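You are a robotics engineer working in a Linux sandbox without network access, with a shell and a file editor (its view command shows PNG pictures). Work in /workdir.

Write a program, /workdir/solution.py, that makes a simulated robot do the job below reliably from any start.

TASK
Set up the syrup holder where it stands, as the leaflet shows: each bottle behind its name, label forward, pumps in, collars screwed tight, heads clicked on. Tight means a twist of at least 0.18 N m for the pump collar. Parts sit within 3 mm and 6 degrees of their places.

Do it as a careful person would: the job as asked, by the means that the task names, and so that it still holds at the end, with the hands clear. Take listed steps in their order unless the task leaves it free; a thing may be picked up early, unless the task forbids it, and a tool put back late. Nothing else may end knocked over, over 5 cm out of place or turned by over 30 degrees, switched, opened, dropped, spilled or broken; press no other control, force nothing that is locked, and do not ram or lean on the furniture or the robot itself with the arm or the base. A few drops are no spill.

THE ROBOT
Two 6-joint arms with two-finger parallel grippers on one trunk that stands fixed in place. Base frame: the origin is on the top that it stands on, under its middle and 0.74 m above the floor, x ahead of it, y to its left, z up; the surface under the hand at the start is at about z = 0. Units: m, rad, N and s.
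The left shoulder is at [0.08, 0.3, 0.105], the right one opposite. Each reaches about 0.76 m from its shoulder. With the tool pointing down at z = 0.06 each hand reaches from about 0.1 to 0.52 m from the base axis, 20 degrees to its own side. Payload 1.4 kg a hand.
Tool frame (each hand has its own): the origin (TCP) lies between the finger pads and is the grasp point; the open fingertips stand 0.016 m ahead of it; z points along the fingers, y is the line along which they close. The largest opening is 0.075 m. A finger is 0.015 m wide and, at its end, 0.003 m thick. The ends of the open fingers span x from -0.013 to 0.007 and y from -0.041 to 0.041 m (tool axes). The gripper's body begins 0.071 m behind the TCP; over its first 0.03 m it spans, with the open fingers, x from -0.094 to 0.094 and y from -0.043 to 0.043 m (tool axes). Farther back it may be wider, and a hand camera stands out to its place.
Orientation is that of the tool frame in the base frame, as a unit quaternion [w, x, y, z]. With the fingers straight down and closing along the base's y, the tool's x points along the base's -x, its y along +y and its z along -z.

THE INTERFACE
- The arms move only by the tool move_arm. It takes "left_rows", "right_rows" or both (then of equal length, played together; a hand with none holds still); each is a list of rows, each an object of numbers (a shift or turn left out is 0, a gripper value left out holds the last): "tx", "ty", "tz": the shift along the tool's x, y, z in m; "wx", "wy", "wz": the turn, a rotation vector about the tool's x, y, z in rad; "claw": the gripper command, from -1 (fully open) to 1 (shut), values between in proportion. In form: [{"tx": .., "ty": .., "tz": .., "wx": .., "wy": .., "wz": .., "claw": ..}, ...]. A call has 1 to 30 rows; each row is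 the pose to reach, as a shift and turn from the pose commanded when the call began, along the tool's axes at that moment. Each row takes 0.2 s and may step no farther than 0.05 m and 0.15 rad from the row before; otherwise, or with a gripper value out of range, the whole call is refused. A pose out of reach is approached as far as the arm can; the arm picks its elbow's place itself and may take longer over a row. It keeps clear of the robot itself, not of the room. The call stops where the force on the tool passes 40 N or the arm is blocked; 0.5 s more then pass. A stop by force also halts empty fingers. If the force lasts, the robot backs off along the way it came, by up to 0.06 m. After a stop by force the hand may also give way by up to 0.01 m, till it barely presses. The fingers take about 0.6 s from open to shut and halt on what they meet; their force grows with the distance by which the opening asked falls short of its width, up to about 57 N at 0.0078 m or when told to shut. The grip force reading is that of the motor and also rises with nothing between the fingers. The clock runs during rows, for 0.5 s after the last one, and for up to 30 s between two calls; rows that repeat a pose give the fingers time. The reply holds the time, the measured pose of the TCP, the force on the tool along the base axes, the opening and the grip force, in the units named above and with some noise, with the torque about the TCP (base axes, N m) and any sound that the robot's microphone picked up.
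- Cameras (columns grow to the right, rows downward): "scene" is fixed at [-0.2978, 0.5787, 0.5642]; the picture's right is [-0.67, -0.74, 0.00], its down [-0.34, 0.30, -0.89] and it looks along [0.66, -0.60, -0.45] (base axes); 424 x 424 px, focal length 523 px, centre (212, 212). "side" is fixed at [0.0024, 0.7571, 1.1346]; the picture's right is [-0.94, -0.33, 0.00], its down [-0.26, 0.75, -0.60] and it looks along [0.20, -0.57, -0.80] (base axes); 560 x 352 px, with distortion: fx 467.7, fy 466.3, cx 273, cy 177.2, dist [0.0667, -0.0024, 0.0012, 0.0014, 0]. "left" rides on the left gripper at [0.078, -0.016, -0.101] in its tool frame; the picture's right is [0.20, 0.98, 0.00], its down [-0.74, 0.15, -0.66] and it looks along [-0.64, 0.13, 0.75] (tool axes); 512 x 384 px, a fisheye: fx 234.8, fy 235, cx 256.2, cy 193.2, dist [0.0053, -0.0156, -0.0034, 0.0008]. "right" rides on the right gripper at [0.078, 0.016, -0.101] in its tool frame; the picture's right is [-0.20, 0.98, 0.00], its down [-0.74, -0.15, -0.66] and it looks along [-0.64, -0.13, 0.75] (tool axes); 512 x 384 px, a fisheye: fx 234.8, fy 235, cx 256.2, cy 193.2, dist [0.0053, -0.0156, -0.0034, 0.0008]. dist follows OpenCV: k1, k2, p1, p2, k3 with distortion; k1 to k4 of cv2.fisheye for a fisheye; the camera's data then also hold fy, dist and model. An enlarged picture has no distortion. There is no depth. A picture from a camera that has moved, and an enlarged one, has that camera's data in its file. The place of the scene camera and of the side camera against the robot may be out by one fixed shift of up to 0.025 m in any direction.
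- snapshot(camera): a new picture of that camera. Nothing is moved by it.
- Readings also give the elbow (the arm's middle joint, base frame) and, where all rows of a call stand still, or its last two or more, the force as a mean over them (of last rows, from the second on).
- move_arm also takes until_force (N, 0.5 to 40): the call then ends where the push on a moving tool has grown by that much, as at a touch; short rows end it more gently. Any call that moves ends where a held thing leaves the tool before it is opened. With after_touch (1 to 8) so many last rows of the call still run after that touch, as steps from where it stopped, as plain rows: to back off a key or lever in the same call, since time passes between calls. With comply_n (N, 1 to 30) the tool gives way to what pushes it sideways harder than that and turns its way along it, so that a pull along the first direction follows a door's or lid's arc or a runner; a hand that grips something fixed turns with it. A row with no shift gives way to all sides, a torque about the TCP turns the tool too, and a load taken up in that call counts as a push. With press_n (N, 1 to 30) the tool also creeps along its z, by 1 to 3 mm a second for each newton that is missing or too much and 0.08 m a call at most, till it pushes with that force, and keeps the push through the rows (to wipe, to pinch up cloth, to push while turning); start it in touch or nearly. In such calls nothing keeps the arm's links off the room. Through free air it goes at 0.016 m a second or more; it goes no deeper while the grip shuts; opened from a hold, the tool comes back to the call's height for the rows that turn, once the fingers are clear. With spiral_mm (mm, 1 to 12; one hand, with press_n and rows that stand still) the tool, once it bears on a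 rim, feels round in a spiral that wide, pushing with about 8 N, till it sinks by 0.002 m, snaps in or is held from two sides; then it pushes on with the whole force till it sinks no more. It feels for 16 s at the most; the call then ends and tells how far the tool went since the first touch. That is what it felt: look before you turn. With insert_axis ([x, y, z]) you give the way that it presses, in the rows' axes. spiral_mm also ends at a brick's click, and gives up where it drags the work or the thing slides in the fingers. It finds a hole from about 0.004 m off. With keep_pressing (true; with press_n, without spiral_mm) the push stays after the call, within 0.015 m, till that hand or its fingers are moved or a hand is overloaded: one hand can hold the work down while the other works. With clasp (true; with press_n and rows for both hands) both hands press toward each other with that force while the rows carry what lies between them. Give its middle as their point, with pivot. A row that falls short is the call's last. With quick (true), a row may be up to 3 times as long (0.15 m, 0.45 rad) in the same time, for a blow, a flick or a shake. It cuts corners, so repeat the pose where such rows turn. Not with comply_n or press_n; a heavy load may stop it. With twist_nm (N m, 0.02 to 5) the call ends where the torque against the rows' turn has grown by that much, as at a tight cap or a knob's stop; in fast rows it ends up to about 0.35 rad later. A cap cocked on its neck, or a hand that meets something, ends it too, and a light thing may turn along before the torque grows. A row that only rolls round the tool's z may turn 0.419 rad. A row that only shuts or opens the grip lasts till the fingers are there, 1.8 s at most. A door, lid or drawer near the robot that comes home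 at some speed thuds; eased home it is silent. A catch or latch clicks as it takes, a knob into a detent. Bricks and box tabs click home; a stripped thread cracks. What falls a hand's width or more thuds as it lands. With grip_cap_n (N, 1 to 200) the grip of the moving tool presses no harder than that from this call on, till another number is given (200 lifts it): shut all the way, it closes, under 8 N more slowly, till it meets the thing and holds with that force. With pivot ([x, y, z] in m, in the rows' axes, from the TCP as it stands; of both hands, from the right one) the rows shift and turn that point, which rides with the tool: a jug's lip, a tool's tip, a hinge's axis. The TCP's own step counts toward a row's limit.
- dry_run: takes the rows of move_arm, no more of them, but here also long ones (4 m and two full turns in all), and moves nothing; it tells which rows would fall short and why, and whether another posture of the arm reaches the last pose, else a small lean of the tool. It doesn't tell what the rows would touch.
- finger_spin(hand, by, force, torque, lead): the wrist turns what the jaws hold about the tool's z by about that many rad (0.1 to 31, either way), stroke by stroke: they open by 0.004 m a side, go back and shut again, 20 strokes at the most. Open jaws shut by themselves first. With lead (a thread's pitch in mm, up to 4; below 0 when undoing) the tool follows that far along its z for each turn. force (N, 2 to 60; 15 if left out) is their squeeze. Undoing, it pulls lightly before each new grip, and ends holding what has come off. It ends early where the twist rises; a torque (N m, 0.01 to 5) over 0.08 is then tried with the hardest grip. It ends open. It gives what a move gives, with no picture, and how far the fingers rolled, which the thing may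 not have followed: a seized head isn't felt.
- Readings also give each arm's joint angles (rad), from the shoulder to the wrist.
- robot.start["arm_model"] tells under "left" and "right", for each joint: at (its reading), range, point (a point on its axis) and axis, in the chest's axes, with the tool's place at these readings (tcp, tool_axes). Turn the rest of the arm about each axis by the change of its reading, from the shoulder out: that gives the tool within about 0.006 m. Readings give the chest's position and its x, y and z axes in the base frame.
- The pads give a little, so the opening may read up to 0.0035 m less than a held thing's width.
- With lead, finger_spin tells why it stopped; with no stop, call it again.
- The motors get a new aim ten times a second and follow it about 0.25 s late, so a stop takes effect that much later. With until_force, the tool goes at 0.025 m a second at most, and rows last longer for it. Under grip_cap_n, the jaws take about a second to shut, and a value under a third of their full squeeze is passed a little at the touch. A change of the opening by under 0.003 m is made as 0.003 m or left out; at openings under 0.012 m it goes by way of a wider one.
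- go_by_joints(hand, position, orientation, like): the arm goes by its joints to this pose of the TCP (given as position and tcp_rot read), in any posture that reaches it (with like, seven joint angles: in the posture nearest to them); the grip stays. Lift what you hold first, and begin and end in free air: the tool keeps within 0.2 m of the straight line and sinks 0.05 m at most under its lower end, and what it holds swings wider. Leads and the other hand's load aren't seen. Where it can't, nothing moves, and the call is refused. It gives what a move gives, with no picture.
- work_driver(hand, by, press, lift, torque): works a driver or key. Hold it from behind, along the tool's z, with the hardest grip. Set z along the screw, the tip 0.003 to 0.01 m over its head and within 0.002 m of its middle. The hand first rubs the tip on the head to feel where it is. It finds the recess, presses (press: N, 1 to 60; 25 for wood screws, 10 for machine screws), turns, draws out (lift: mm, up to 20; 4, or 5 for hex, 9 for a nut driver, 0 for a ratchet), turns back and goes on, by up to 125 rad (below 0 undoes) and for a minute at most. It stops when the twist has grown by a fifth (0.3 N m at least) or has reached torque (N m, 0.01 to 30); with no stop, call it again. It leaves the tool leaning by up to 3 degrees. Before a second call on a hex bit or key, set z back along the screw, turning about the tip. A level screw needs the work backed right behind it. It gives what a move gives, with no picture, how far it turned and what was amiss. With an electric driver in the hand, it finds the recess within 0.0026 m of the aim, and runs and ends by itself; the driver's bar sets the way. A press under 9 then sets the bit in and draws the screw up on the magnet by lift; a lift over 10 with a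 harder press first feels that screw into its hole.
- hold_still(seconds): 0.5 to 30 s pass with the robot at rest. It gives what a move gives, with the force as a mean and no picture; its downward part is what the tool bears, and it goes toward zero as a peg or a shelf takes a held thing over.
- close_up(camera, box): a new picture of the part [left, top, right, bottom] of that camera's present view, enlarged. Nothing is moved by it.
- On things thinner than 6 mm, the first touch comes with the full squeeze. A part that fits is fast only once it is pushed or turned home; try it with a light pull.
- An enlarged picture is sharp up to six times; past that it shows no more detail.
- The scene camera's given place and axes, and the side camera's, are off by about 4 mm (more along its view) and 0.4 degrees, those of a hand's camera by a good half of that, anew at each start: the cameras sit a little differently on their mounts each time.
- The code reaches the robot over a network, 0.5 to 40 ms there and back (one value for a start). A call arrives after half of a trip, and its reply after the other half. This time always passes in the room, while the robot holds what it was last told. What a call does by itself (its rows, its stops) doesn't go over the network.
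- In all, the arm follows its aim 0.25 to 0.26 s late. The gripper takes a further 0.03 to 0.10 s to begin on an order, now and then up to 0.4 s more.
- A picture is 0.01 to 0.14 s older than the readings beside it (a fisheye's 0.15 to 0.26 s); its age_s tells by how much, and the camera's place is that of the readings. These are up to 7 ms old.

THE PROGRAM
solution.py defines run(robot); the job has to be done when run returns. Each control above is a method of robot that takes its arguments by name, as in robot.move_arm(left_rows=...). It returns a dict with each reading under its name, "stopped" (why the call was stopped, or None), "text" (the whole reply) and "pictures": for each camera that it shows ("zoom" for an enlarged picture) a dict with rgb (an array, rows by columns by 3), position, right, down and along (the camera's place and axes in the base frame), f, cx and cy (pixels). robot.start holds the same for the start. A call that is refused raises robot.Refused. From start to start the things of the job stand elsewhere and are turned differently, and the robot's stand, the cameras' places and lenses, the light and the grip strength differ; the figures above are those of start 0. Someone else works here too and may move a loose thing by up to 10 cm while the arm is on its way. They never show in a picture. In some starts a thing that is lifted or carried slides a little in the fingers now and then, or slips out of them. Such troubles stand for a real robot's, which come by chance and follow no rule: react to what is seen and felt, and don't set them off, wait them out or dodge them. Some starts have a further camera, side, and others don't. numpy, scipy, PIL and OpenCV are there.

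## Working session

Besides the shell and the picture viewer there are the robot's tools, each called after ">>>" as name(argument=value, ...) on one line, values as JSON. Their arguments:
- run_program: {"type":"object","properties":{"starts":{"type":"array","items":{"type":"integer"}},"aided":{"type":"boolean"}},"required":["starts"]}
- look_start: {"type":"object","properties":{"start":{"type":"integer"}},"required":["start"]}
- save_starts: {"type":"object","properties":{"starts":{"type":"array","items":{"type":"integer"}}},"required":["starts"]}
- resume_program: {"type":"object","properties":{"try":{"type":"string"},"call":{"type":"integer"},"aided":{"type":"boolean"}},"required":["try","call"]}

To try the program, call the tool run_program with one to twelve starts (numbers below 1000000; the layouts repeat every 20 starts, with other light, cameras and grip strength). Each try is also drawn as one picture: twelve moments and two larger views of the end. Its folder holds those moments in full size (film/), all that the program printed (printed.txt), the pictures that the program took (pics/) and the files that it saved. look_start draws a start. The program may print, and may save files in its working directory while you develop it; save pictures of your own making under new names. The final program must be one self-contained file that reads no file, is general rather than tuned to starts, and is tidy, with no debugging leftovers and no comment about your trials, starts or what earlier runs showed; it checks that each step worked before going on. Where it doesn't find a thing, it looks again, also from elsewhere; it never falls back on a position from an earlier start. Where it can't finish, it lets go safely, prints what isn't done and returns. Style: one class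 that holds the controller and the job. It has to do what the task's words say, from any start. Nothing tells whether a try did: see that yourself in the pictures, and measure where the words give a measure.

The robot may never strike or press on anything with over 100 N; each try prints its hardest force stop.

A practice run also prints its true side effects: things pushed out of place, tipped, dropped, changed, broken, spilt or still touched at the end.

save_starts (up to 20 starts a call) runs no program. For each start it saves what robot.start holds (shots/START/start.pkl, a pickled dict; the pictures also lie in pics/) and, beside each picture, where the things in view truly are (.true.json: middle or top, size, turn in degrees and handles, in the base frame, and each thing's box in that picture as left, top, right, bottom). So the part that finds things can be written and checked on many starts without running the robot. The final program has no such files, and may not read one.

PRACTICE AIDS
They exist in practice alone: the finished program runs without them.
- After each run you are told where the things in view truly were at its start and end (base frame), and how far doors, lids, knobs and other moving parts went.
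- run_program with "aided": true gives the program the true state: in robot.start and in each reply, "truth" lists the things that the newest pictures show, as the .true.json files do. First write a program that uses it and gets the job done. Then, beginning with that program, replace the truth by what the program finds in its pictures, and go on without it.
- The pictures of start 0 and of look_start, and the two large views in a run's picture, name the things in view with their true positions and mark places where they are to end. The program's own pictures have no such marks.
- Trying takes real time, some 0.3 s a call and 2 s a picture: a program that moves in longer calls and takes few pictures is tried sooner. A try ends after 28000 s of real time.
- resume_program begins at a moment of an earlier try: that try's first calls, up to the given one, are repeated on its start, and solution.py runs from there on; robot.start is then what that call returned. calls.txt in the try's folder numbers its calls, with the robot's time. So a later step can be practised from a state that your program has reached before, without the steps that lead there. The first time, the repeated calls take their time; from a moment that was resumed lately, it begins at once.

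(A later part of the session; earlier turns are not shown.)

```bash
cd /workdir; ls; ls dev dev/vers | head -80; wc dev/syrup.py; sed -n 1,420p dev/syrup.py
```

```text
dev
mont.py
pics
runs
shots
solution.py
start0
dev:
__pycache__
a1.py
a2.py
a3.py
a4.py
b_35.pkl
c6.pkl
c_35.pkl
cal5.pkl
cal5b.pkl
dry.py
e1.py
e2.py
e3.py
e30.py
e31.py
ed.py
full.py
h_35.pkl
hx.py
kin.py
lab.py
lab2.py
lab3.py
mk.py
mp.py
mp2.py
mp3.py
ov.py
p1.py
p_35.pkl
pv.py
q1.py
q10.py
q11.py
q12.py
q2.py
q3.py
q4.py
q5.py
q6.py
q7.py
q8.py
q9.py
r1.py
r2.py
r3.py
r4.py
r5.py
r6.py
r7.py
re21.py
rig.py
s_20.pkl
s_21.pkl
s_26.pkl
s_29.pkl
s_34.pkl
s_35.pkl
sv.py
syrup.py
syrup_v1.py
t.py
t1.py
t10.py
t11.py
t2.py
t3.py
t4.py
t5.py
t6.py
t7.py
t8.py
t9.py
t_35.pkl
tr.sh
tt.py
v1.py
v2.py
 1511 10109 84850 dev/syrup.py
"""Sets up the syrup holder: bottles in, pumps in, collars tight, heads on."""
import itertools
from types import SimpleNamespace as Record

import cv2
import numpy as np
from scipy.ndimage import gaussian_filter1d
from scipy.spatial import ConvexHull, cKDTree
from scipy.spatial.transform import Rotation

MM, DEG = 0.001, np.pi / 180
X, Y, Z = np.eye(3)
OTHER = {"left": "right", "right": "left"}
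SIDE = {"left": 1, "right": -1}


# ---------------------------------------------------------------- poses

def frame(position=(0, 0, 0), turn=(0, 0, 0)):
    """4 x 4 poses from positions and rotation vectors."""
    position, turn = np.broadcast_arrays(np.array(position, float), np.array(turn, float))
    pose = np.tile(np.eye(4), position.shape[:-1] + (1, 1))
    pose[..., :3, :3] = Rotation.from_rotvec(turn.reshape(-1, 3).copy()).as_matrix().reshape(pose[..., :3, :3].shape)
    pose[..., :3, 3] = position
    return pose


def about(axis, angle):
    return frame(turn=np.multiply.outer(angle, axis))


def rotvec(pose):
    return Rotation.from_matrix(pose[..., :3, :3].reshape(-1, 3, 3)).as_rotvec().reshape(pose.shape[:-2] + (3,))


def inverse(pose):
    return np.linalg.inv(pose)


def carried(pose, points):
    """The points of a body that has this pose (or each of these poses)."""
    return points @ np.swapaxes(pose[..., :3, :3], -1, -2) + pose[..., None, :3, 3]


def nudged(pose, step):
    """Shifts a pose by step[:3] and turns it about its own origin by step[3:]."""
    step = np.asarray(step, float)
    moved = frame(turn=step[..., 3:]) @ pose
    moved[..., :3, 3] = pose[..., :3, 3] + step[..., :3]
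    return moved


def between(start, end):
    """The step that nudges start to end."""
    return np.concatenate([end[..., :3, 3] - start[..., :3, 3], rotvec(end @ inverse(start))], -1)


def raised(pose, height):
    return frame(np.multiply.outer(height, Z)) @ pose


def backed(pose, distance):
    return pose @ frame(np.multiply.outer(distance, -Z))


def leaning(position, azimuth, tilt, roll=0.0):
    """A tool pose whose fingers point down, leaning toward the azimuth; without roll they close level."""
    return frame(position) @ about(Z, azimuth) @ about(X, roll) @ about(Y, np.pi - np.asarray(tilt))


def cross(a, b):
    return a[..., (1, 2, 0)] * b[..., (2, 0, 1)] - a[..., (2, 0, 1)] * b[..., (1, 2, 0)]


def twists(pose, axes):
    """World twists (6 x 6) of shifts along these axes and of turns about them through the pose's origin."""
    twist = np.zeros((6, 6))
    twist[:3, :3] = twist[3:, 3:] = axes
    twist[:3, 3:] = cross(pose[:3, 3], axes.T).T
    return twist


def grid(xs, ys):
    return np.array([(x, y, 0) for y in ys for x in xs])


def unit(vectors):
    return vectors / np.sqrt(dot(vectors, vectors) + 1e-24)[..., None]


def dot(a, b):
    return np.einsum("...i,...i", a, b)


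# ---------------------------------------------------------------- the arms

JOINT_AXES = (Z, Y, Y, Y, X, Z)
LINKS = np.array([(0.02, 0, 0), (0, 0, 0.264), (0, 0, 0.2523), (0, 0, 0.074), (0, 0, 0), (0.044, 0, 0.1663)])
JOINT_RANGE = np.array([(-2.0, -0.75, 0.2, -1.296, -1.4, -2.059), (2.0, 1.9, 2.6, 1.776, 1.4, 2.059)])
USUAL_JOINTS = np.array([0, 0.1, 1.3, 1.3, 0, 0])
JOINT_LAG = 0.15 * DEG  # by which friction keeps a joint behind its command
JOINT_STIFFNESS = np.array([80, 85, 70, 20, 14, 10])
LINK_MASSES = np.array([0, 1.0, 0.9, 0.6, 0, 0.5])
# How far an arm may be from its readings: zero, play, sag and scale of each joint,
# then the foot's pose, the tool's pose, and a rest that changes with the posture.
ARM_DOUBT = np.r_[[1.8 * DEG] * 6, [0.25 * DEG] * 6, [0.2 * DEG] * 6, [0.3 * DEG] * 6, [3 * MM] * 3, [0.8 * DEG] * 3,
                  [2 * MM] * 3, [1 * DEG] * 3, [0.8 * MM] * 3, [0.2 * DEG] * 3]


def chain(foot, joints):
    """The frame at the end of each link; the last one is the tool."""
    frames = [foot]
    for k, (axis, link) in enumerate(zip(JOINT_AXES, LINKS)):
        frames.append(frames[-1] @ about(axis, joints[..., k]) @ frame(link))
    return np.stack(frames[1:], -3)


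def joints_for(foot, tool):
    """Joint angles for tool poses; out of reach, the elbow comes out straight."""
    tool = inverse(foot) @ tool
    wrist = tool[..., :3, 3] - tool[..., :3, :3] @ LINKS[5]
    swing = np.arctan2(wrist[..., 1], wrist[..., 0])
    local = about(Z, -swing) @ tool
    pitch = np.arctan2(local[..., 0, 2], local[..., 2, 2]) % (2 * np.pi)
    out = np.hypot(wrist[..., 0], wrist[..., 1]) - LINKS[0, 0] - LINKS[3, 2] * np.sin(pitch)
    up = wrist[..., 2] - LINKS[3, 2] * np.cos(pitch)
    upper, fore = LINKS[1:3, 2]
    elbow = np.arccos(np.clip((out ** 2 + up ** 2 - upper ** 2 - fore ** 2) / (2 * upper * fore), -1, 1))
    shoulder = np.arctan2(out, up) - np.arctan2(fore * np.sin(elbow), upper + fore * np.cos(elbow))
    return np.stack([swing, shoulder, elbow, pitch - shoulder - elbow, -np.arcsin(np.clip(local[..., 1, 2], -1, 1)),
                     np.arctan2(local[..., 1, 0], local[..., 1, 1])], -1)


def slack(joints):
    """The least angle by which any joint is inside its range."""
    return np.minimum(joints - JOINT_RANGE[0], JOINT_RANGE[1] - joints).min(-1)


# ---------------------------------------------------------------- shapes
# A shape is a list of convex solids. A tint weighs log red, green and blue so that
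# the sum is greater inside the solid's outline than outside; ANY takes any contrast.

DARK, LIGHT, ANY = (-0.33, -0.33, -0.33), (0.33, 0.33, 0.33), (0, 0, 0)
GREY, YELLOW = (-0.7, 0.1, 0.9), (0.6, 0.4, -1.0)
# Log red and log blue over green of each syrup, against grey; its name is printed in the same hue.
FLAVOURS = {"vanilla": (0.09, -0.21), "caramel": (0.11, -0.035), "mint": (-0.14, -0.15)}


def marks(a, b, face, back, outward, tint):
    """Sample points of an edge: place, direction, the two faces' normals, the way out, the tint."""
    length = np.linalg.norm(b - a)
    count = max(1, round(length / np.clip(length / 12, 3 * MM, 12 * MM)))
    return np.array([[a + (b - a) * (k + 0.5) / count, (b - a) / length, face, back, outward, tint]
                     for k in range(count)], float)


def solid(corners, tint=None, opaque=True):
    """A convex solid from its corners in mm; with a tint, its outline is looked for."""
    corners = np.array(corners, float) * MM
    hull = ConvexHull(corners)
    normals, edges, skin = hull.equations[:, :3], [np.zeros((0, 6, 3))], []
    radius = np.linalg.norm(corners - corners.mean(0), axis=1).max()
    for i, triangle in enumerate(hull.simplices):
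        a, b, c = corners[triangle]
        n = int(np.ceil(max(map(np.linalg.norm, (b - a, c - b, a - c))) / max(8 * MM, radius / 4)))
        skin += [a + (b - a) * u / n + (c - a) * v / n for u in range(n + 1) for v in range(n + 1 - u)]
        for k, j in enumerate(hull.neighbors[i]):
            if tint and j > i and normals[i] @ normals[j] < 0.999:
                edges.append(marks(*corners[np.delete(triangle, k)], normals[i], normals[j],
                                   normals[i] + normals[j], tint))
    return Record(planes=np.unique(hull.equations.round(6), axis=0), corners=corners, edges=np.concatenate(edges),
                  middle=corners.mean(0), radius=radius, skin=np.array(skin), tint=tint, opaque=opaque)


def patch(corners, normal, tint):
    """A flat, convex patch of colour that shows from one side."""
    corners = np.array(corners, float) * MM
    edges = [marks(a, b, normal, 0 * normal, unit(a + b - 2 * corners.mean(0)), tint)
             for a, b in zip(corners, np.roll(corners, 1, 0))]
    return Record(planes=None, edges=np.concatenate(edges), tint=tint)


def rim(corners, tint):
    """The near edges of a level face, where it meets the sides below it."""
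    edges = patch(corners, Z, tint).edges
    edges[:, 3] = -unit(cross(edges[:, 1], Z) * dot(cross(edges[:, 1], Z), edges[:, 4])[:, None])
    return Record(planes=None, edges=edges)


def ring(radius, z, half=0):
    """Corners of a level circle, or of a square with corners of that radius."""
    angles = (np.arange(24) + 0.5) * np.pi / 12
    way = np.c_[np.cos(angles), np.sin(angles)]
    return np.c_[1.004 * radius * way + max(half - radius, 0) * np.sign(way), np.full(24, z)]


def lathed(*stations):
    return np.vstack([ring(*station) for station in stations])


def block(xs, ys, zs):
    return [(x, y, z) for x in xs for y in ys for z in zs]


def plate(x, ys, zs):
    return [(x, ys[0], zs[0]), (x, ys[1], zs[0]), (x, ys[1], zs[1]), (x, ys[0], zs[1])]


def shape(*parts):
    solids = [part for part in parts if part.planes is not None]
    skin = np.vstack([part.corners for part in solids] + [part.skin for part in solids])
    cells = np.where(np.arange(len(skin)) < sum(len(part.corners) for part in solids), 4 * MM, 8 * MM)
    _, sparse = np.unique(np.c_[np.round(skin / cells[:, None]), cells], axis=0, return_index=True)
    return Record(solids=solids, edges=np.concatenate([part.edges for part in parts]), skin=skin[sparse])


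POCKETS = (75 * MM, 0.0, -75 * MM)
BOARD_TOP, POCKET_FLOOR, HOLDER_TOP, BOTTLE_TOP = 8 * MM, 8 * MM, 34 * MM, 130 * MM
COLLAR_SEAT, THREAD_LENGTH, THREAD_TURN = 118.5 * MM, 7 * MM, 720 * DEG
STEM_TOP, HEAD_DEPTH = 41 * MM, 12 * MM
TIGHT = 0.3  # N m; the job asks for 0.18, and the torque is only roughly known
RACK_HOLES = [(90 * MM, y * MM, 126 * MM) for y in (-62, -127, -192)]
BOARD = shape(solid(block((-145, 145), (-230, 230), (-8, 0)), opaque=False),
              patch([(-145, -230, 0), (145, -230, 0), (145, 230, 0), (-145, 230, 0)], Z, GREY))
RACK = shape(solid(block((68, 112), (-224, -30), (118, 126))), solid(block((68, 112), (-224, -216), (0, 118))),
             solid(block((68, 112), (-38, -30), (0, 118))))
LEAFLET_ROOM = shape(solid(block((160, 400), (-700, -90), (-8, 280)), opaque=False))
SHOULDERS = shape(*[solid(lathed((104, 0), (104, 186)) + (80, side * 300, 0)) for side in (1, -1)])  # for the cameras
ROOM = shape(*[solid(lathed((64, 0), (64, 160)) + (80, side * 300, 0), opaque=False) for side in (1, -1)],
             *[solid(block((-100, 700), (side * 520, side * 900), (0, 200)), opaque=False) for side in (1, -1)],
             solid(lathed((70, 0), (70, 700)), opaque=False))
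HOLDER = shape(solid(block((-36, 36), (-113, 113), (4, 34)), DARK),
               *[patch(ring(0, 34.4, 27.5)[::6] + (0, y / MM, 0), Z, DARK) for y in POCKETS],
               *[patch(plate(-36.4, (y / MM - 31.4, y / MM + 31.4), (12, 29.6)), -X, LIGHT) for y in POCKETS])
LABEL = patch(plate(-26.4, (-20, 20), (41, 80.9)), -X, LIGHT)
BOTTLE = shape(solid(lathed((5, 2, 24.3), (5, 96, 24.3)), ANY), rim(ring(5, 96, 24.3), LIGHT),
               solid(lathed((6, 0, 26), (6, 96, 26), (10, 102, 23.5), (13.7, 112)), opaque=False),
               solid(lathed((13.7, 112), (13.7, 130)), opaque=False))
LABELLED_BOTTLE = Record(solids=BOTTLE.solids, skin=BOTTLE.skin, edges=np.concatenate([BOTTLE.edges, LABEL.edges]))
PUMP = shape(solid(lathed((3, -121), (3, -46)), ANY), solid(lathed((3, -46), (7.4, -40), (7.4, 0)), ANY),
             solid(lathed((13.6, 0), (13.6, 2.7)), ANY), solid(lathed((7.9, 2.7), (7.9, 19.5), (6.3, 21)), DARK),
             solid(lathed((4.5, 21), (4.5, 41)), ANY), patch(ring(4.2, 41.1), Z, LIGHT))
COLLAR = shape(solid(lathed((18.3, 0), (18.3, 14), (17.6, 18)), YELLOW), patch(ring(8.7, 18.1), Z, DARK))
HEAD = shape(solid(lathed((12, 0), (12, 11)), DARK), solid(lathed((14, 11.5), (14, 19.5), (12.3, 22)), DARK),
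             solid([(x, y, z + 17) for x in (-13, -39) for y, z, _ in ring(3.4, 0)[::2]], DARK),
             solid([(x + 0.85 * u, y, z - 0.53 * u) for x, z in ((-37, 16.5), (-41.7, 9.3))
                    for u, y, _ in ring(3.4, 0)[::2]], DARK))
# Sections of a finger from its tip: z, the x of its back, the y of its inner and outer face.
FINGER_SECTIONS = ((16, -4.6, 0, 2.8), (-11, -28, 0.8, 7.6), (-34, -49, 2.3, 17))
FINGERS = {side: shape(*[solid([(x, side * y, z) for z, back, *ys in pair for x in (7, back) for y in ys], DARK)
                         for pair in zip(FINGER_SECTIONS, FINGER_SECTIONS[1:])],
                       solid(np.multiply(block((7, -94), (5, 25), (-62, -52)) + block((7, -49), (3, 17), (-34,))
                                         + [(-94, 7, -40), (-94, 22, -40), (-33, 5, -13)], (1, side, 1))))
           for side in (1, -1)}
PALM = shape(solid(block((-94, 8), (-55, 55), (-88, -56))), solid(lathed((31, -88), (31, -200)) - (44, 0, 0)))
CAMERA = shape(solid(block((-13, 13), (-13, 13), (-26, -1))))
STALK = shape(solid(block((-20, -19), (-7, 7), (-135, -118)) + block((82, 83), (-20, 20), (-120, -106)), opaque=False))
FOREARM = MM * lathed(*[(40, z) for z in range(-280, 41, 40)])[::3]
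PINCH = frame((-2 * MM, 0, 11 * MM))  # the point between the pads that goes on a thing's axis
# For each kind: the radius where it is held and the height of that place; the tool's tilts and the best of them;
# how far off its turn may be when first found; its play in its seat (mm and degrees); and the stages in which it
# goes there (mm): the height over the seat, the point of its axis that leads, and how well that has to be lined up.
GRIPS = {"bottle": Record(radius=13.7 * MM, height=122 * MM, tilts=np.arange(-6, 43, 8), tilt=26, turn=15,
                          play=(1, 1, 0.2, 0.1, 0.1, 2), stages=((34, 0, 1), (14, 0, 9)), lift=46 * MM, mass=0.35),
         "pump": Record(radius=7.9 * MM, height=16.5 * MM, tilts=np.arange(30, 49, 6), tilt=39, turn=0,
                        play=(0.8, 0.8, 0.3, 0.5, 0.5, 0), lift=133 * MM, mass=0,
                        stages=((128, -121, 3), (105, 0, 30), (52, -40, 1.5), (14, 0, 1))),
         "collar": Record(radius=18.3 * MM, height=11.5 * MM, tilts=np.arange(-16, 34, 7), tilt=19, turn=0,
                          play=(0.7, 0.7, 1.5, 2, 2, 0), stages=((43, 0, 1.5), (17, 18, 1)), lift=57 * MM, mass=0),
         "head": Record(radius=14 * MM, height=15 * MM, tilts=np.arange(-9, 48, 7), tilt=19, turn=15,
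                        play=(1, 1, 0.5, 0.5, 0.5, 3), stages=((5, 0, 1.2),), lift=18 * MM, mass=0)}
AZIMUTHS = np.arange(36) * 10 * DEG
STANDOFF = 40 * MM
EMPTY, COLLAR_OPENING, WIDEST = 3 * MM, 49 * MM, 75 * MM  # openings of the fingers
# Where the left hand sees the table, and where it rests (x, y, z, azimuth, tilt); the right hand's are mirrored.
VIEWPOINTS = ((0.21, 0.22, 0.225, -45, 28), (0.34, 0.25, 0.225, -55, 30), (0.225, 0.10, 0.235, -20, 34))
REST = (0.27, 0.33, 0.225, -20, 36)


def moved(edges, pose):
    return np.hstack([carried(pose, edges[:, :1]), edges[:, 1:5] @ pose[:3, :3].T, edges[:, 5:]])


def showing(edges, eye):
    """Which edge points lie on an outline as seen from the eye (or each eye), in the shape's frame."""
    front = eye @ edges[:, 2].T - dot(edges[:, 2], edges[:, 0])
    back = eye @ edges[:, 3].T - dot(edges[:, 3], edges[:, 0])
    grazing = 0.2 * np.linalg.norm(eye - edges[:, 0].mean(0), axis=-1, keepdims=True) * ~edges[:, 3].any(1)
    return (front > grazing) != (back > 0)


def pierces(part, starts, ends, margins):
    """Which segments, given in the solid's frame, pass within their margins of it."""
    a, b = (points @ part.planes[:, :3].T + part.planes[:, 3] - margins[:, None] for points in (starts, ends))
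    crossing = a / np.where(a == b, 1e-12, a - b)
    enters = np.where(a > 0, np.where(b > 0, 2, crossing), 0).max(1)
    return enters < np.where((a <= 0) & (b > 0), crossing, 1).min(1)


def gaps(points, things):
    """For each row of points, the least distance to any of these things, up to 0.05 m."""
    least = np.full(len(points), 0.05)
    low, high = points.min(1) - 0.05, points.max(1) + 0.05
    for thing in things:
        for part in thing.shape.solids:
            corners = carried(thing.world, part.corners)
            rows = np.nonzero(((corners.max(0) > low) & (corners.min(0) < high)).all(1))[0]
            near = (points[rows] > corners.min(0) - 0.05) & (points[rows] < corners.max(0) + 0.05)
            which, k = np.nonzero(near.all(2))
            local = carried(inverse(thing.world), points[rows[which], k])
            np.minimum.at(least, rows[which], (local @ part.planes[:, :3].T + part.planes[:, 3]).max(1))
    return least


# ---------------------------------------------------------------- pictures

def pixels(view, points):
    """Where points in the camera's frame show; pixel centres lie at whole numbers."""
    x, y, z = np.moveaxis(points, -1, 0)
    if view.fisheye is None:
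        scale = 1 / np.maximum(z, 1e-3)
    else:
        radius = np.hypot(x, y) + 1e-9
        angle = np.minimum(np.arctan2(radius, z), 1.5)
        scale = angle * np.polyval(np.array([*view.fisheye[::-1], 1], angle.dtype), angle * angle) / radius
    return np.stack([x * scale, y * scale], -1) * view.focal + view.centre


def framed(view, at, border=4):
    size = np.array(view.image.shape[1::-1])
    inside = ((at > border) & (at < size - border)).all(-1)
    if view.fisheye is not None:
        inside &= dot(at - size / 2, at - size / 2) < (size[0] / 2 - border - 4) ** 2
    return inside


def colours(view, at):
    """Log colours at these pixels."""
    flat = np.resize(np.clip(at, -9, 999).astype(np.float32), (at.size // 1024 + 1, 512, 2))
    found = cv2.remap(view.image, flat, None, cv2.INTER_LINEAR, borderMode=cv2.BORDER_REPLICATE)
    return found.reshape(-1, 3)[:at.size // 2].reshape(at.shape[:-1] + (3,))


def hues(colour):
    return colour[..., ::2] - colour[..., 1:2]


def tinted(change, tint):
    """How strongly a change of log colour is the one that the tint expects."""
    return np.where(tint.any(-1), dot(change, tint), np.abs(change).mean(-1))


def nearest_edges(view, at, normal, tint, window):
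    """Offset along each normal of the best edge within its window, and that edge's strength."""
    reach = int(window.max()) + 4
    steps = np.arange(-reach, reach + 1.0)
    line = at[:, None] + steps[:, None] * normal[:, None]
    aside = normal[:, None, ::-1] * (1.5, -1.5)
    profile = (colours(view, line - aside) + colours(view, line) + colours(view, line + aside)) / 3
    slope = tinted(-gaussian_filter1d(profile, 0.9, axis=1, order=1, mode="nearest"), tint[:, None])
    before, peak, after = slope[:, :-2], slope[:, 1:-1], slope[:, 2:]
    offset = steps[1:-1] + np.clip(0.5 * (before - after) / np.minimum(before - 2 * peak + after, -1e-9), -1, 1)
    valid = (peak > before) & (peak >= after) & (abs(offset) < window[:, None]) & framed(view, line[:, 1:-1], 1)
    best = np.argmax(valid * np.maximum(peak, 0) ** 0.7 * np.exp(-(offset / window[:, None]) ** 2), axis=1)
    rows = np.arange(len(at))
    return offset[rows, best], (peak * valid)[rows, best]


def contrast(view, edges, poses, reach):
    """For each pose of a shape, the mean contrast across its outline, and the share of that which is in sight."""
    local = inverse(view.pose) @ poses
    which, k = np.nonzero(showing(edges, inverse(local)[:, :3, 3]))
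    vectors = np.dstack([edges[:, (0, 1, 4)], np.tile((1, 0, 0), (len(edges), 1))]).reshape(-1, 4)
    turned = np.float32(local[:, :3] @ vectors.T)
    point, along, outward = np.moveaxis(turned.reshape(len(poses), 3, -1, 3)[which, :, k], -1, 0)
    across = unit(cross(along, point))
    across *= float(reach) * np.sign(dot(across, outward))[:, None]
    inner, outer = pixels(view, point - across), pixels(view, point + across)
    seen = framed(view, inner) & framed(view, outer)
    seen[seen] = ~view.covered[tuple(outer[seen].astype(int).T[::-1])]
    change = colours(view, inner[seen]) - colours(view, outer[seen])
    value = np.tanh(tinted(change, edges[k[seen], 5]) / 0.4) - 0.05
    sums = [np.bincount(which[seen], weights, len(poses)) for weights in (value, None)]
    return sums / (np.bincount(which, None, len(poses)) + 3)


class SyrupStation:
    """The controller and the job.

    One Kalman filter holds the errors of both arms, the mounts of the hand cameras and the poses of
    all parts, each relative to what it stands on, sits in or is held by. Outlines in the hand cameras'
    pictures correct it, and all moves are planned for where the fingers truly are.
    """

    def __init__(self, robot):
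        self.robot = robot
        self.random = np.random.default_rng(0)
        self.cov = np.zeros((0, 0))
        self.things, self.arms = [], {}
        start = robot.start
        for hand in OTHER:
            points = np.array(start["arm_model"][hand]["point"]) + start["chest position"]
            self.arms[hand] = Record(hand=hand, foot=frame((*points[0, :2], points[1, 2])), joints=USUAL_JOINTS,
                                     play=np.zeros(6), load=0.0, error=0 * ARM_DOUBT, at=self.slots(ARM_DOUBT),
                                     parent=None, held=None, aim=None, shelf=None, fingers={})
        self.note(start)
        for hand, arm in self.arms.items():
            picture = start["pictures"][hand]
            axes = Rotation.from_matrix(np.transpose([picture[key] for key in ("right", "down", "along")]))
            mount = inverse(arm.read) @ frame(picture["position"], axes.as_rotvec())
            arm.camera = self.add("camera", CAMERA, arm, mount, (2.5, 2.5, 2.5, 0.25, 0.25, 0.25))
            arm.fingers = {side: self.add("finger", FINGERS[side], arm) for side in FINGERS}
            arm.parts = [arm.camera, self.add("palm", PALM, arm), self.add("stalk", STALK, arm), *arm.fingers.values()]
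        self.add("room", ROOM, None)
        self.board = self.add("board", BOARD, None, frame((0.33, 0, BOARD_TOP)), (50, 70, 1, 0.1, 0.1, 8))
        self.holder = self.add("holder", HOLDER, self.board, np.eye(4), (50, 50, 0.3, 0.1, 0.1, 5))
        self.rack = self.add("rack", RACK, self.board)
        self.add("rack", LEAFLET_ROOM, self.board)
        self.pumps = [self.add("pump", PUMP, self.rack, frame(hole), GRIPS["pump"].play) for hole in RACK_HOLES]
        self.bottles, self.collars, self.heads = ([self.add(kind, form, self.board) for _ in POCKETS] for kind, form
```

```bash
cd /workdir; sed -n 420,800p dev/syrup.py
```

```text
        self.bottles, self.collars, self.heads = ([self.add(kind, form, self.board) for _ in POCKETS] for kind, form
                                                  in (("bottle", BOTTLE), ("collar", COLLAR), ("head", HEAD)))
        for bottle, flavour in zip(self.bottles, FLAVOURS):
            bottle.name, bottle.faces = flavour, np.zeros(4)
        for thing in self.things:
            thing.lost = self.standing(thing) and thing is not self.holder
        self.names = np.zeros((3, 3))
        self.places = [Record(y=y, bottle=None, pump=None, collar=None, head=None, turned=0.0, done=0) for y in POCKETS]
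        self.troubles, self.disturbed = 0, False

    # ------------------------------------------------------------ the filter

    def slots(self, doubt):
        size = len(self.cov)
        self.cov = np.pad(self.cov, (0, len(doubt)))
        self.cov[size:, size:] = np.diag(doubt ** 2)
        return slice(size, len(self.cov))

    def add(self, kind, form, parent, pose=np.eye(4), doubt=(0,) * 6):
        thing = Record(at=self.slots(np.zeros(6)), kind=kind, name=kind, shape=form, match=0.0, seen=0, lost=False)
        self.things.append(thing)
        self.attach(thing, parent, pose, doubt)
        return thing

    def attach(self, thing, parent, pose, doubt):
        """Gives a thing a new pose in a parent's frame, known within the doubt (mm and degrees)."""
        thing.parent, thing.pose, thing.home = parent, pose, (pose, doubt)
        self.cov[thing.at] = self.cov[:, thing.at] = 0
        self.loosen(thing, doubt)
        self.update()

    def loosen(self, thing, doubt):
        """Adds doubt (mm and degrees) to a thing's pose, or to the changing rest of an arm's error."""
        last, spread = slice(thing.at.stop - 6, thing.at.stop), np.diag(np.repeat((MM, DEG), 3) * doubt)
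        if any(thing is arm.held for arm in self.arms.values()):  # it turns about where it is held
            spread = twists(frame(PINCH[:3, 3] - thing.pose[:3, 3]), np.eye(3)) @ spread
        self.cov[last, last] += spread @ spread.T

    def unsettle(self, thing):
        """Allows that a thing has shifted: in a seat to anywhere within its play, elsewhere by a little."""
        if thing.parent is self.board:
            self.loosen(thing, (4, 4, 0, 0, 0, GRIPS[thing.kind].turn))
        elif self.standing(thing):
            self.attach(thing, thing.parent, *thing.home)
        else:
            self.hold(thing.parent, thing, (3, 0.4, 3, 1.5, 6, 1.5))

    def hold(self, arm, thing, doubt):
        """Puts a thing into a hand's frame, squared up by the flat pads."""
        place = frame(GRIPS[thing.kind].height * Z)
        pinch = inverse(arm.world) @ thing.world @ place
        pinch = nudged(pinch, np.r_[-pinch[1, 3] * Y, cross(Y, pinch[:3, 2]) * pinch[1, 2]])
        self.attach(thing, arm, pinch @ inverse(place), doubt)

    def observe(self, thing, pose, doubt):
        """Corrects the filter by a thing's place and turn on its parent, measured within the doubt."""
        rows = thing.at.start + np.array([0, 1, 5])
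        gain = self.cov[:, rows] @ np.linalg.inv(self.cov[np.ix_(rows, rows)] + np.diag(doubt) ** 2)
        self.cov -= gain @ self.cov[rows]
        self.shift(gain @ between(thing.pose, pose)[[0, 1, 5]])

    def joint_terms(self, arm, joints, play):
        """What the zero, play, sag and scale of each joint are multiplied by."""
        frames = chain(arm.foot, joints)
        ends = frames[..., :3, 3]
        pivots = ends - np.einsum("...kij,kj->...ki", frames[..., :3, :3], LINKS)
        axes = np.einsum("...kij,kj->...ki", frames[..., :3, :3], JOINT_AXES)
        weights = 9.8 * np.triu(np.ones((6, 6))) * (LINK_MASSES + arm.load * np.eye(6)[5])
        torque = dot(cross(weights @ ends - weights.sum(1)[:, None] * pivots, -Z), axes)
        return np.stack(np.broadcast_arrays(1.0, play, torque, joints - USUAL_JOINTS), -2)

    def update(self):
        """Works out each world pose, and the twist that it makes when the filter's state changes."""
        for arm in self.arms.values():
            terms = self.joint_terms(arm, arm.joints, arm.play)
            at_foot, at_tool, rest = arm.error[24:].reshape(3, 6)
            foot = nudged(arm.foot, at_foot)
            frames = chain(foot, arm.joints + (terms * arm.error[:24].reshape(4, 6)).sum(0))
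            arm.world = nudged(frames[-1] @ frame(at_tool[:3], at_tool[3:]), rest)
            axes = np.einsum("kij,kj->ki", frames[:, :3, :3], JOINT_AXES)
            joints = np.hstack([cross(np.vstack([foot[:3, 3], frames[:-1, :3, 3]]), axes), axes]).T
            arm.moves = np.zeros((6, len(self.cov)))
            arm.moves[:, arm.at] = np.hstack([joints * term for term in terms] + [
                twists(foot, np.eye(3)), twists(arm.world, arm.world[:3, :3]), twists(arm.world, np.eye(3))])
            for side, finger in arm.fingers.items():
                finger.pose = frame(side * arm.width / 2 * Y)
        for thing in sorted(self.things, key=lambda thing: len(self.lineage(thing))):
            base = thing.parent.world if thing.parent else np.eye(4)
            thing.world = base @ thing.pose
            thing.moves = thing.parent.moves.copy() if thing.parent else np.zeros((6, len(self.cov)))
            thing.moves[:, thing.at] = twists(thing.world, base[:3, :3])

    def lineage(self, thing):
        return [thing] + self.lineage(thing.parent) if thing else []

    def shift(self, step):
        for arm in self.arms.values():
            arm.error = arm.error + step[arm.at]
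        for thing in self.things:
            thing.pose = nudged(thing.pose, step[thing.at])
        self.update()

    def note(self, reply):
        """Takes in a reply's readings. What was known of an arm's rest error fades as it moves."""
        self.reply = reply
        for hand, arm in self.arms.items():
            w, *xyz = reply[hand + "_tcp_rot"]
            arm.read = frame(reply[hand + "_position"], Rotation.from_quat([*xyz, w]).as_rotvec())
            arm.width = reply[hand + "_gripper_width"]
            joints = joints_for(arm.foot, arm.read)
            kept = np.exp(-np.linalg.norm(joints - arm.joints) / 0.4)
            rest = slice(arm.at.stop - 6, arm.at.stop)
            self.cov[rest] *= kept
            self.cov[:, rest] *= kept
            self.cov[rest, rest] += (1 - kept ** 2) * np.diag(ARM_DOUBT[-6:] ** 2)
            arm.error[-6:] *= kept
            arm.joints = joints
        self.update()

    # ------------------------------------------------------------ seeing

    def picture(self, arm, target=None, radius=0.05):
        """A whole picture of a hand's camera, or a close-up of a ball round the target."""
        if target is None:
            taken = self.robot.snapshot(camera=arm.hand)["pictures"][arm.hand]
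        else:
            point = carried(inverse(arm.camera.world), target[None])[0]
            half = np.clip(arm.lens.focal[0] * radius / np.linalg.norm(point), 45, 100)
            size = np.array(arm.lens.image.shape[1::-1])
            middle = np.clip(pixels(arm.lens, point), half + 2, size - half - 2)
            box = [int(side) for side in (*(middle - half), *(middle + half))]
            taken = self.robot.close_up(camera=arm.hand, box=box)["pictures"]["zoom"]
        view = Record(arm=arm, pose=arm.camera.world, fisheye=taken["dist"] if target is None else None,
                      focal=np.array([taken["f"], taken.get("fy", taken["f"])]),
                      centre=np.array([taken["cx"], taken["cy"]]) - 0.5,
                      image=cv2.GaussianBlur(np.log(taken["rgb"].astype(np.float32) + 20), (0, 0), 0.6))
        covered = np.zeros(view.image.shape[:2], np.uint8)
        for thing in (arm.parts[1], *arm.fingers.values()):
            for part in thing.shape.solids:
                points = carried(inverse(view.pose) @ thing.world, part.skin)
                at = pixels(view, points[points[:, 2] > 0.01])
                if len(at):
                    cv2.fillConvexPoly(covered, cv2.convexHull(np.int32(at)), 1)
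        view.covered = cv2.dilate(covered, np.ones((7, 7))) > 0
        if target is None:
            arm.lens = view
        return view

    def outline(self, view, things):
        """The edge points of these things that should show in a view: their owners and their data."""
        eye, owners, edges = view.pose[:3, 3], [], []
        for number, thing in enumerate(things):
            own = moved(thing.shape.edges, thing.world)
            visible = showing(own, eye) & framed(view, pixels(view, carried(inverse(view.pose), own[:, 0])))
            owners.append(np.full(visible.sum(), number))
            edges.append(thing.shape.edges[visible])
        owners, edges = np.concatenate(owners), np.concatenate(edges)
        points = carried(np.array([thing.world for thing in things])[owners], edges[:, :1])[:, 0]
        way = unit(eye - points)
        hidden, dark = np.zeros(len(points), bool), (edges[:, 5] == DARK).all(1)
        for thing in self.things:
            own = owners == (things.index(thing) if thing in things else -1)
            for part in thing.shape.solids:
                if part.opaque and not thing.lost and thing is not view.arm.camera:
                    middle = carried(thing.world, part.middle[None])[0] - eye
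                    k = np.nonzero(middle @ middle - (way @ middle) ** 2 < (part.radius + 2 * MM) ** 2)[0]
                    if len(k):  # a dark outline also vanishes before something dark
                        offsets = np.where(dark[k] & (part.tint == DARK), -0.15, np.where(own[k], 0, 4 * MM))
                        local = carried(inverse(thing.world), np.vstack([points[k] + way[k] * offsets[:, None], eye]))
                        hidden[k] |= pierces(part, local[:-1], local[-1:], np.where(own[k], -0.3, 1.5) * MM)
        return owners[~hidden], edges[~hidden]

    def sightings(self, view, things, owners, edges, widest):
        """Finds the edge points in a view: their offsets in pixels, and how these follow the filter's state."""
        to_camera = inverse(view.pose)
        worlds = np.array([thing.world for thing in things])[owners]
        points = carried(worlds, edges[:, :1])[:, 0]
        at = pixels(view, carried(to_camera, points))
        slope = (pixels(view, carried(to_camera, points[:, None] + 1e-5 * np.eye(3))) - at[:, None]) / 1e-5
        along, outward = np.einsum("nij,naj->ani", worlds[:, :3, :3], edges[:, (1, 4)])
        normal = unit(np.einsum("ni,nij->nj", along, slope))[:, ::-1] * (1, -1)
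        gain = np.einsum("nij,nj->ni", slope, normal)
        sign = np.sign(dot(gain, outward))[:, None]
        normal, gain = normal * sign, gain * sign
        moves = np.array([thing.moves - view.arm.camera.moves for thing in things])
        rows = np.einsum("ni,nik->nk", np.hstack([gain, cross(points, gain)]), moves[owners])
        noise = np.hypot(0.4, 0.2 * MM * np.linalg.norm(gain, axis=1))
        window = np.maximum(np.minimum(3 * np.sqrt(dot(rows @ self.cov, rows)), widest), 0) + 3 * noise
        offset, strength = nearest_edges(view, at, normal, edges[:, 5], window)
        weight = np.clip((strength - 0.012) / 0.03, 0, 1) / noise ** 2
        weight *= np.minimum(1, 25 / np.maximum(np.bincount(owners, strength > 0.02), 1))[owners]
        return Record(owners=owners, rows=rows, offset=offset, weight=weight, noise=noise, window=window, at=at,
                      normal=normal, strength=strength)

    def fit(self, view, things, start=None, widest=25, least=0.0):
        """Corrects the filter by the things' outlines, unless less than the least share of them matches."""
        size = len(self.cov)
        prior = np.pad(self.cov, (0, len(things)))
        prior[size:, size:] = 0.5 ** 2 * np.eye(len(things))  # each outline may show swollen or shrunk
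        total = np.pad(np.zeros(size) if start is None else start, (0, len(things)))
        self.shift(total)
        for stage in range(5):
            view.pose = view.arm.camera.world
            if stage % 2 == 0:
                owners, edges = self.outline(view, things)
            if not len(owners):
                break
            seen = self.sightings(view, things, owners, edges, widest * 0.45 ** stage)
            rows = np.hstack([seen.rows, np.eye(len(things))[owners]])
            wanted = seen.offset + seen.rows @ total[:size]
            before, spread = total, prior @ rows.T
            for scale in (0.8, 0.55, 0.4):
                weight = seen.weight / (1 + ((wanted - rows @ total) / (scale * seen.window + seen.noise)) ** 2) ** 2
                system = np.eye(len(prior)) + spread @ (weight[:, None] * rows)
                total = np.linalg.solve(system, spread @ (weight * wanted))
            self.shift(total - before)
        matched = np.zeros(0, bool)
        if len(owners):
            matched = (seen.strength > 0.02) & (abs(wanted - rows @ total) < 2.5 * seen.noise)
            view.found, view.matched = seen, matched
        for number, thing in enumerate(things):
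            thing.seen = np.sum(owners == number)
            thing.match = matched[owners == number].sum() / max(thing.seen, 1)
        view.share = matched.sum() / max(len(matched), 1)
        if view.share > least:
            after = np.linalg.solve(system, prior)[:size, :size]
            self.cov = (after + after.T) / 2
        else:
            self.shift(-total)
        view.pose = view.arm.camera.world
        return view.share > least

    def likeness(self, views, edges, poses, reach, points=100):
        """How well a shape's outline fits at each pose, in the views that have it in sight."""
        stride = showing(edges, carried(inverse(poses[0]), views[0].pose[None, :3, 3])[0]).sum() / points
        edges = edges[np.arange(len(edges)) * 0.618 % 1 * stride < 1]
        total, sight = sum(contrast(view, edges, poses, reach) for view in views)
        return total / (0.6 * sight + 0.4 * len(views))

    def refine(self, views, edges, pose, spread, reach, draws=300):
        """The best pose near a given one. The spread turns unit random numbers into nudges."""
        best, scatter = np.zeros((1, spread.shape[1])), 1.3 * np.eye(spread.shape[1])
        for stage in range(7):
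            count = draws * (3 if stage == 0 else 1)
            tried = np.vstack([best, np.resize(best, (count, len(scatter)))
                               + self.random.standard_normal((count, len(scatter))) @ scatter.T])
            scores = self.likeness(views, edges, nudged(pose, tried @ spread.T), max(reach * 0.62 ** stage, 2.5 * MM))
            best = tried[np.argsort(0.004 * dot(tried, tried) - scores)[:draws // 12]]
            scatter = np.linalg.cholesky(0.5 * np.cov(best.T) + 0.1 * scatter @ scatter.T)
        return best[0], scores.max()

    def guess(self, view, things):
        """A step of the filter's state that lays the things' outlines on a view, however unsure the first one is."""
        view.pose, first = view.arm.camera.world, things[0]
        follows = np.linalg.solve(twists(first.world, np.eye(3)), first.moves - view.arm.camera.moves)
        spread = np.linalg.cholesky(follows @ self.cov @ follows.T + 1e-12 * np.eye(6))
        edges = np.concatenate([moved(thing.shape.edges, inverse(first.world) @ thing.world) for thing in things])
        edges = edges[framed(view, pixels(view, carried(inverse(view.pose) @ first.world, edges[:, 0])), -80)]
        reach = np.clip(np.linalg.norm(spread[:3]), 4 * MM, 20 * MM)
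        best, _ = self.refine([view], edges, first.world, spread, reach, round(40 * reach / MM))
        return self.cov @ follows.T @ np.linalg.solve(spread.T, best)

    def look(self, arm, target=None, radius=0.06):
        """Takes a picture and corrects the filter by all that shows in it."""
        view, other = self.picture(arm, target, radius), self.arms[OTHER[arm.hand]]
        self.fit(view, list(arm.fingers.values()), least=0.4)
        for thing in self.things:
            thing.seen = thing.match = 0
            if thing.parent is self.board and thing.kind != "rack":
                self.loosen(thing, (0.1, 0.1, 0.03, 0.01, 0.01, 0.1))
        known = [thing for thing in self.things if len(thing.shape.edges) and not thing.lost
                 and (thing.kind != "finger" or thing.parent is other and other.held)]
        sure = [thing for thing in known if thing is self.board or self.doubt(thing) < 2.5 * MM]
        view.good = bool(sure) and self.align(view, sure)
        for thing in known:
            if thing not in sure:
                view.good |= self.rematch(view, thing)
            elif target is not None and thing.kind in GRIPS and thing is not other.held:
                points, match = (15, 0.75) if thing is arm.held else (40, 0.65)
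                if thing.seen > points and thing.match < match:
                    self.rematch(view, thing, shifted=True)
            if view.good and thing.parent is self.board and thing.seen > 35 and thing.match < 0.2:
                self.disturbed = True
        view.anchor = self.holder if self.board.lost else self.board
        view.local = inverse(view.anchor.world) @ view.pose
        if view.good and target is not None:
            self.read_names(view)
            for bottle in self.bottles:
                self.read_label(view, bottle)
        return view

    def align(self, view, things):
        """Fits a view; if that matches poorly, also on the idea that the arm is farther off than was thought."""
        if self.fit(view, things, least=0.62):
            return True
        share, cov, beyond = view.share, self.cov.copy(), [thing for thing in things if thing is not view.arm.held]
        if sum(thing.seen for thing in beyond) > 40:
            self.loosen(view.arm, (3, 3, 3, 1, 1, 1))
            if self.fit(view, things, self.guess(view, beyond), widest=8, least=max(share + 0.08, 0.4)):
                return True
            self.cov = cov
        return self.fit(view, things, least=0.45)

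    def doubt(self, thing):
        return np.sqrt(abs(np.diag(self.cov)[thing.at][:3]).max())

    def rematch(self, view, thing, shifted=False):
        """Searches for a thing near its place, and keeps what is found if that matches better."""
        before = self.cov.copy(), thing.pose, thing.match
        if shifted:
            self.unsettle(thing)
        if len(self.outline(view, [thing])[0]) > 15 and self.fit(
                view, [thing], self.guess(view, [thing]), widest=8, least=max(thing.match + 0.1, 0.45)):
            return True
        self.cov, thing.pose, thing.match = before
        self.update()
        return False

    def standing(self, thing):
        return self.lineage(thing)[-1] is self.board

    def read_names(self, view):
        """Gathers the hue of the print on each of the holder's name plates."""
        eye = carried(inverse(self.holder.world), view.pose[None, :3, 3])[0]
        spots = np.array([[(-36.4 * MM, y + u, z) for u in np.linspace(-0.026, 0.026, 40) for z in (0.019, 0.022)]
                          for y in POCKETS])
        at = pixels(view, carried(inverse(view.pose) @ self.holder.world, spots))
        if framed(view, at).all() and unit(eye - spots[1, 0])[0] < -0.15 and self.holder.match > 0.6:
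            self.names += hues(colours(view, at)).mean(1) @ unit(np.array(list(FLAVOURS.values()))).T

    def read_label(self, view, bottle):
        """Gathers for each face of a bottle whether the top and the bottom of the label's white field show on it."""
        if bottle.lost or bottle.seen < 25 or bottle.match < 0.4 or bottle.shape is LABELLED_BOTTLE:
            return
        spots = MM * np.array([[(-26.4, y, z) for y in range(-16, 17, 2)] for z in (78, 44, 84, 38)])
        for face in range(4):
            ghost = Record(at=None, shape=LABEL, world=bottle.world @ about(Z, face * np.pi / 2))
            if len(self.outline(view, [ghost])[0]) > 0.5 * len(LABEL.edges):
                blue = colours(view, pixels(view, carried(inverse(view.pose) @ ghost.world, spots)))[..., 2]
                bottle.faces[face] += np.median(blue[:2] - blue[2:], axis=1).min().clip(0, 0.3) - 0.05

    def face_labels(self):
        """Turns each bottle's frame to the face on which its label is, or is likeliest to be."""
        for bottle in self.bottles:
            face = np.argmax(bottle.faces)
            bottle.pose, bottle.faces = bottle.pose @ about(Z, face * np.pi / 2), np.roll(bottle.faces, -face)
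            bottle.shape = LABELLED_BOTTLE if bottle.faces[0] > 0.12 else BOTTLE
        self.update()

    def painted(self, view, flavour):
        """A view in which only what has this syrup's colour is light."""
        spots = grid(np.linspace(-0.14, 0.14, 15), np.linspace(-0.22, 0.22, 21))
        at = pixels(view, carried(inverse(view.pose) @ self.board.world, spots))
        grey = np.median(hues(colours(view, at))[framed(view, at)], axis=0)
        off = (cv2.GaussianBlur(hues(view.image), (0, 0), 1) - grey - FLAVOURS[flavour]) / (0.05, 0.08)
        return Record(**{**vars(view), "image": np.dstack([np.exp(-dot(off, off)).astype(np.float32)] * 3)})

    def find(self, thing, views):
        """Searches the views for the board, or for a loose thing on or beside it."""
        for view in views:
            view.pose = view.anchor.world @ view.local
        spots = grid(np.arange(-0.24, 0.24, 0.008), np.arange(-0.34, 0.34, 0.008))
        edges, coarse_views = thing.shape.edges, views
        if thing is self.board:
            poses, turns, coarse = self.holder.world @ frame(spots[::3] / 1.5), np.arange(-20, 21, 4), edges
        else:
            spots[:, 2] = -BOARD_TOP * (abs(spots[:, :2]) > (0.145, 0.23)).any(1)
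            poses, turns = self.board.world @ frame(spots), np.arange(0, 360, 10)
            others = [other for other in self.obstacles(thing) if other is not self.board]
            poses = poses[gaps(raised(poses, 16 * MM)[:, None, :3, 3], others) > GRIPS[thing.kind].radius - 3 * MM]
            coarse = np.concatenate([part.edges for part in thing.shape.solids[:2]])
        if thing.kind == "bottle":
            coarse_views, coarse[:, 5] = [self.painted(view, thing.name) for view in views], LIGHT
        scores = self.likeness(coarse_views, coarse, poses, 7 * MM, 120 if thing is self.board else 24)
        poses = poses[np.argmax(scores)] @ about(Z, turns * DEG)
        pose = poses[np.argmax(self.likeness(views, edges, poses, 4 * MM))]
        spread = np.diag([4 * MM, 4 * MM, 0, 0, 0, 12 * DEG])[:, (0, 1, 5)]
        pose = nudged(pose, spread @ self.refine(views, edges, pose, spread, 5 * MM, 120)[0])
        thing.lost = scores.max() < 0.1
        if thing is self.board:
            if not thing.lost:
```

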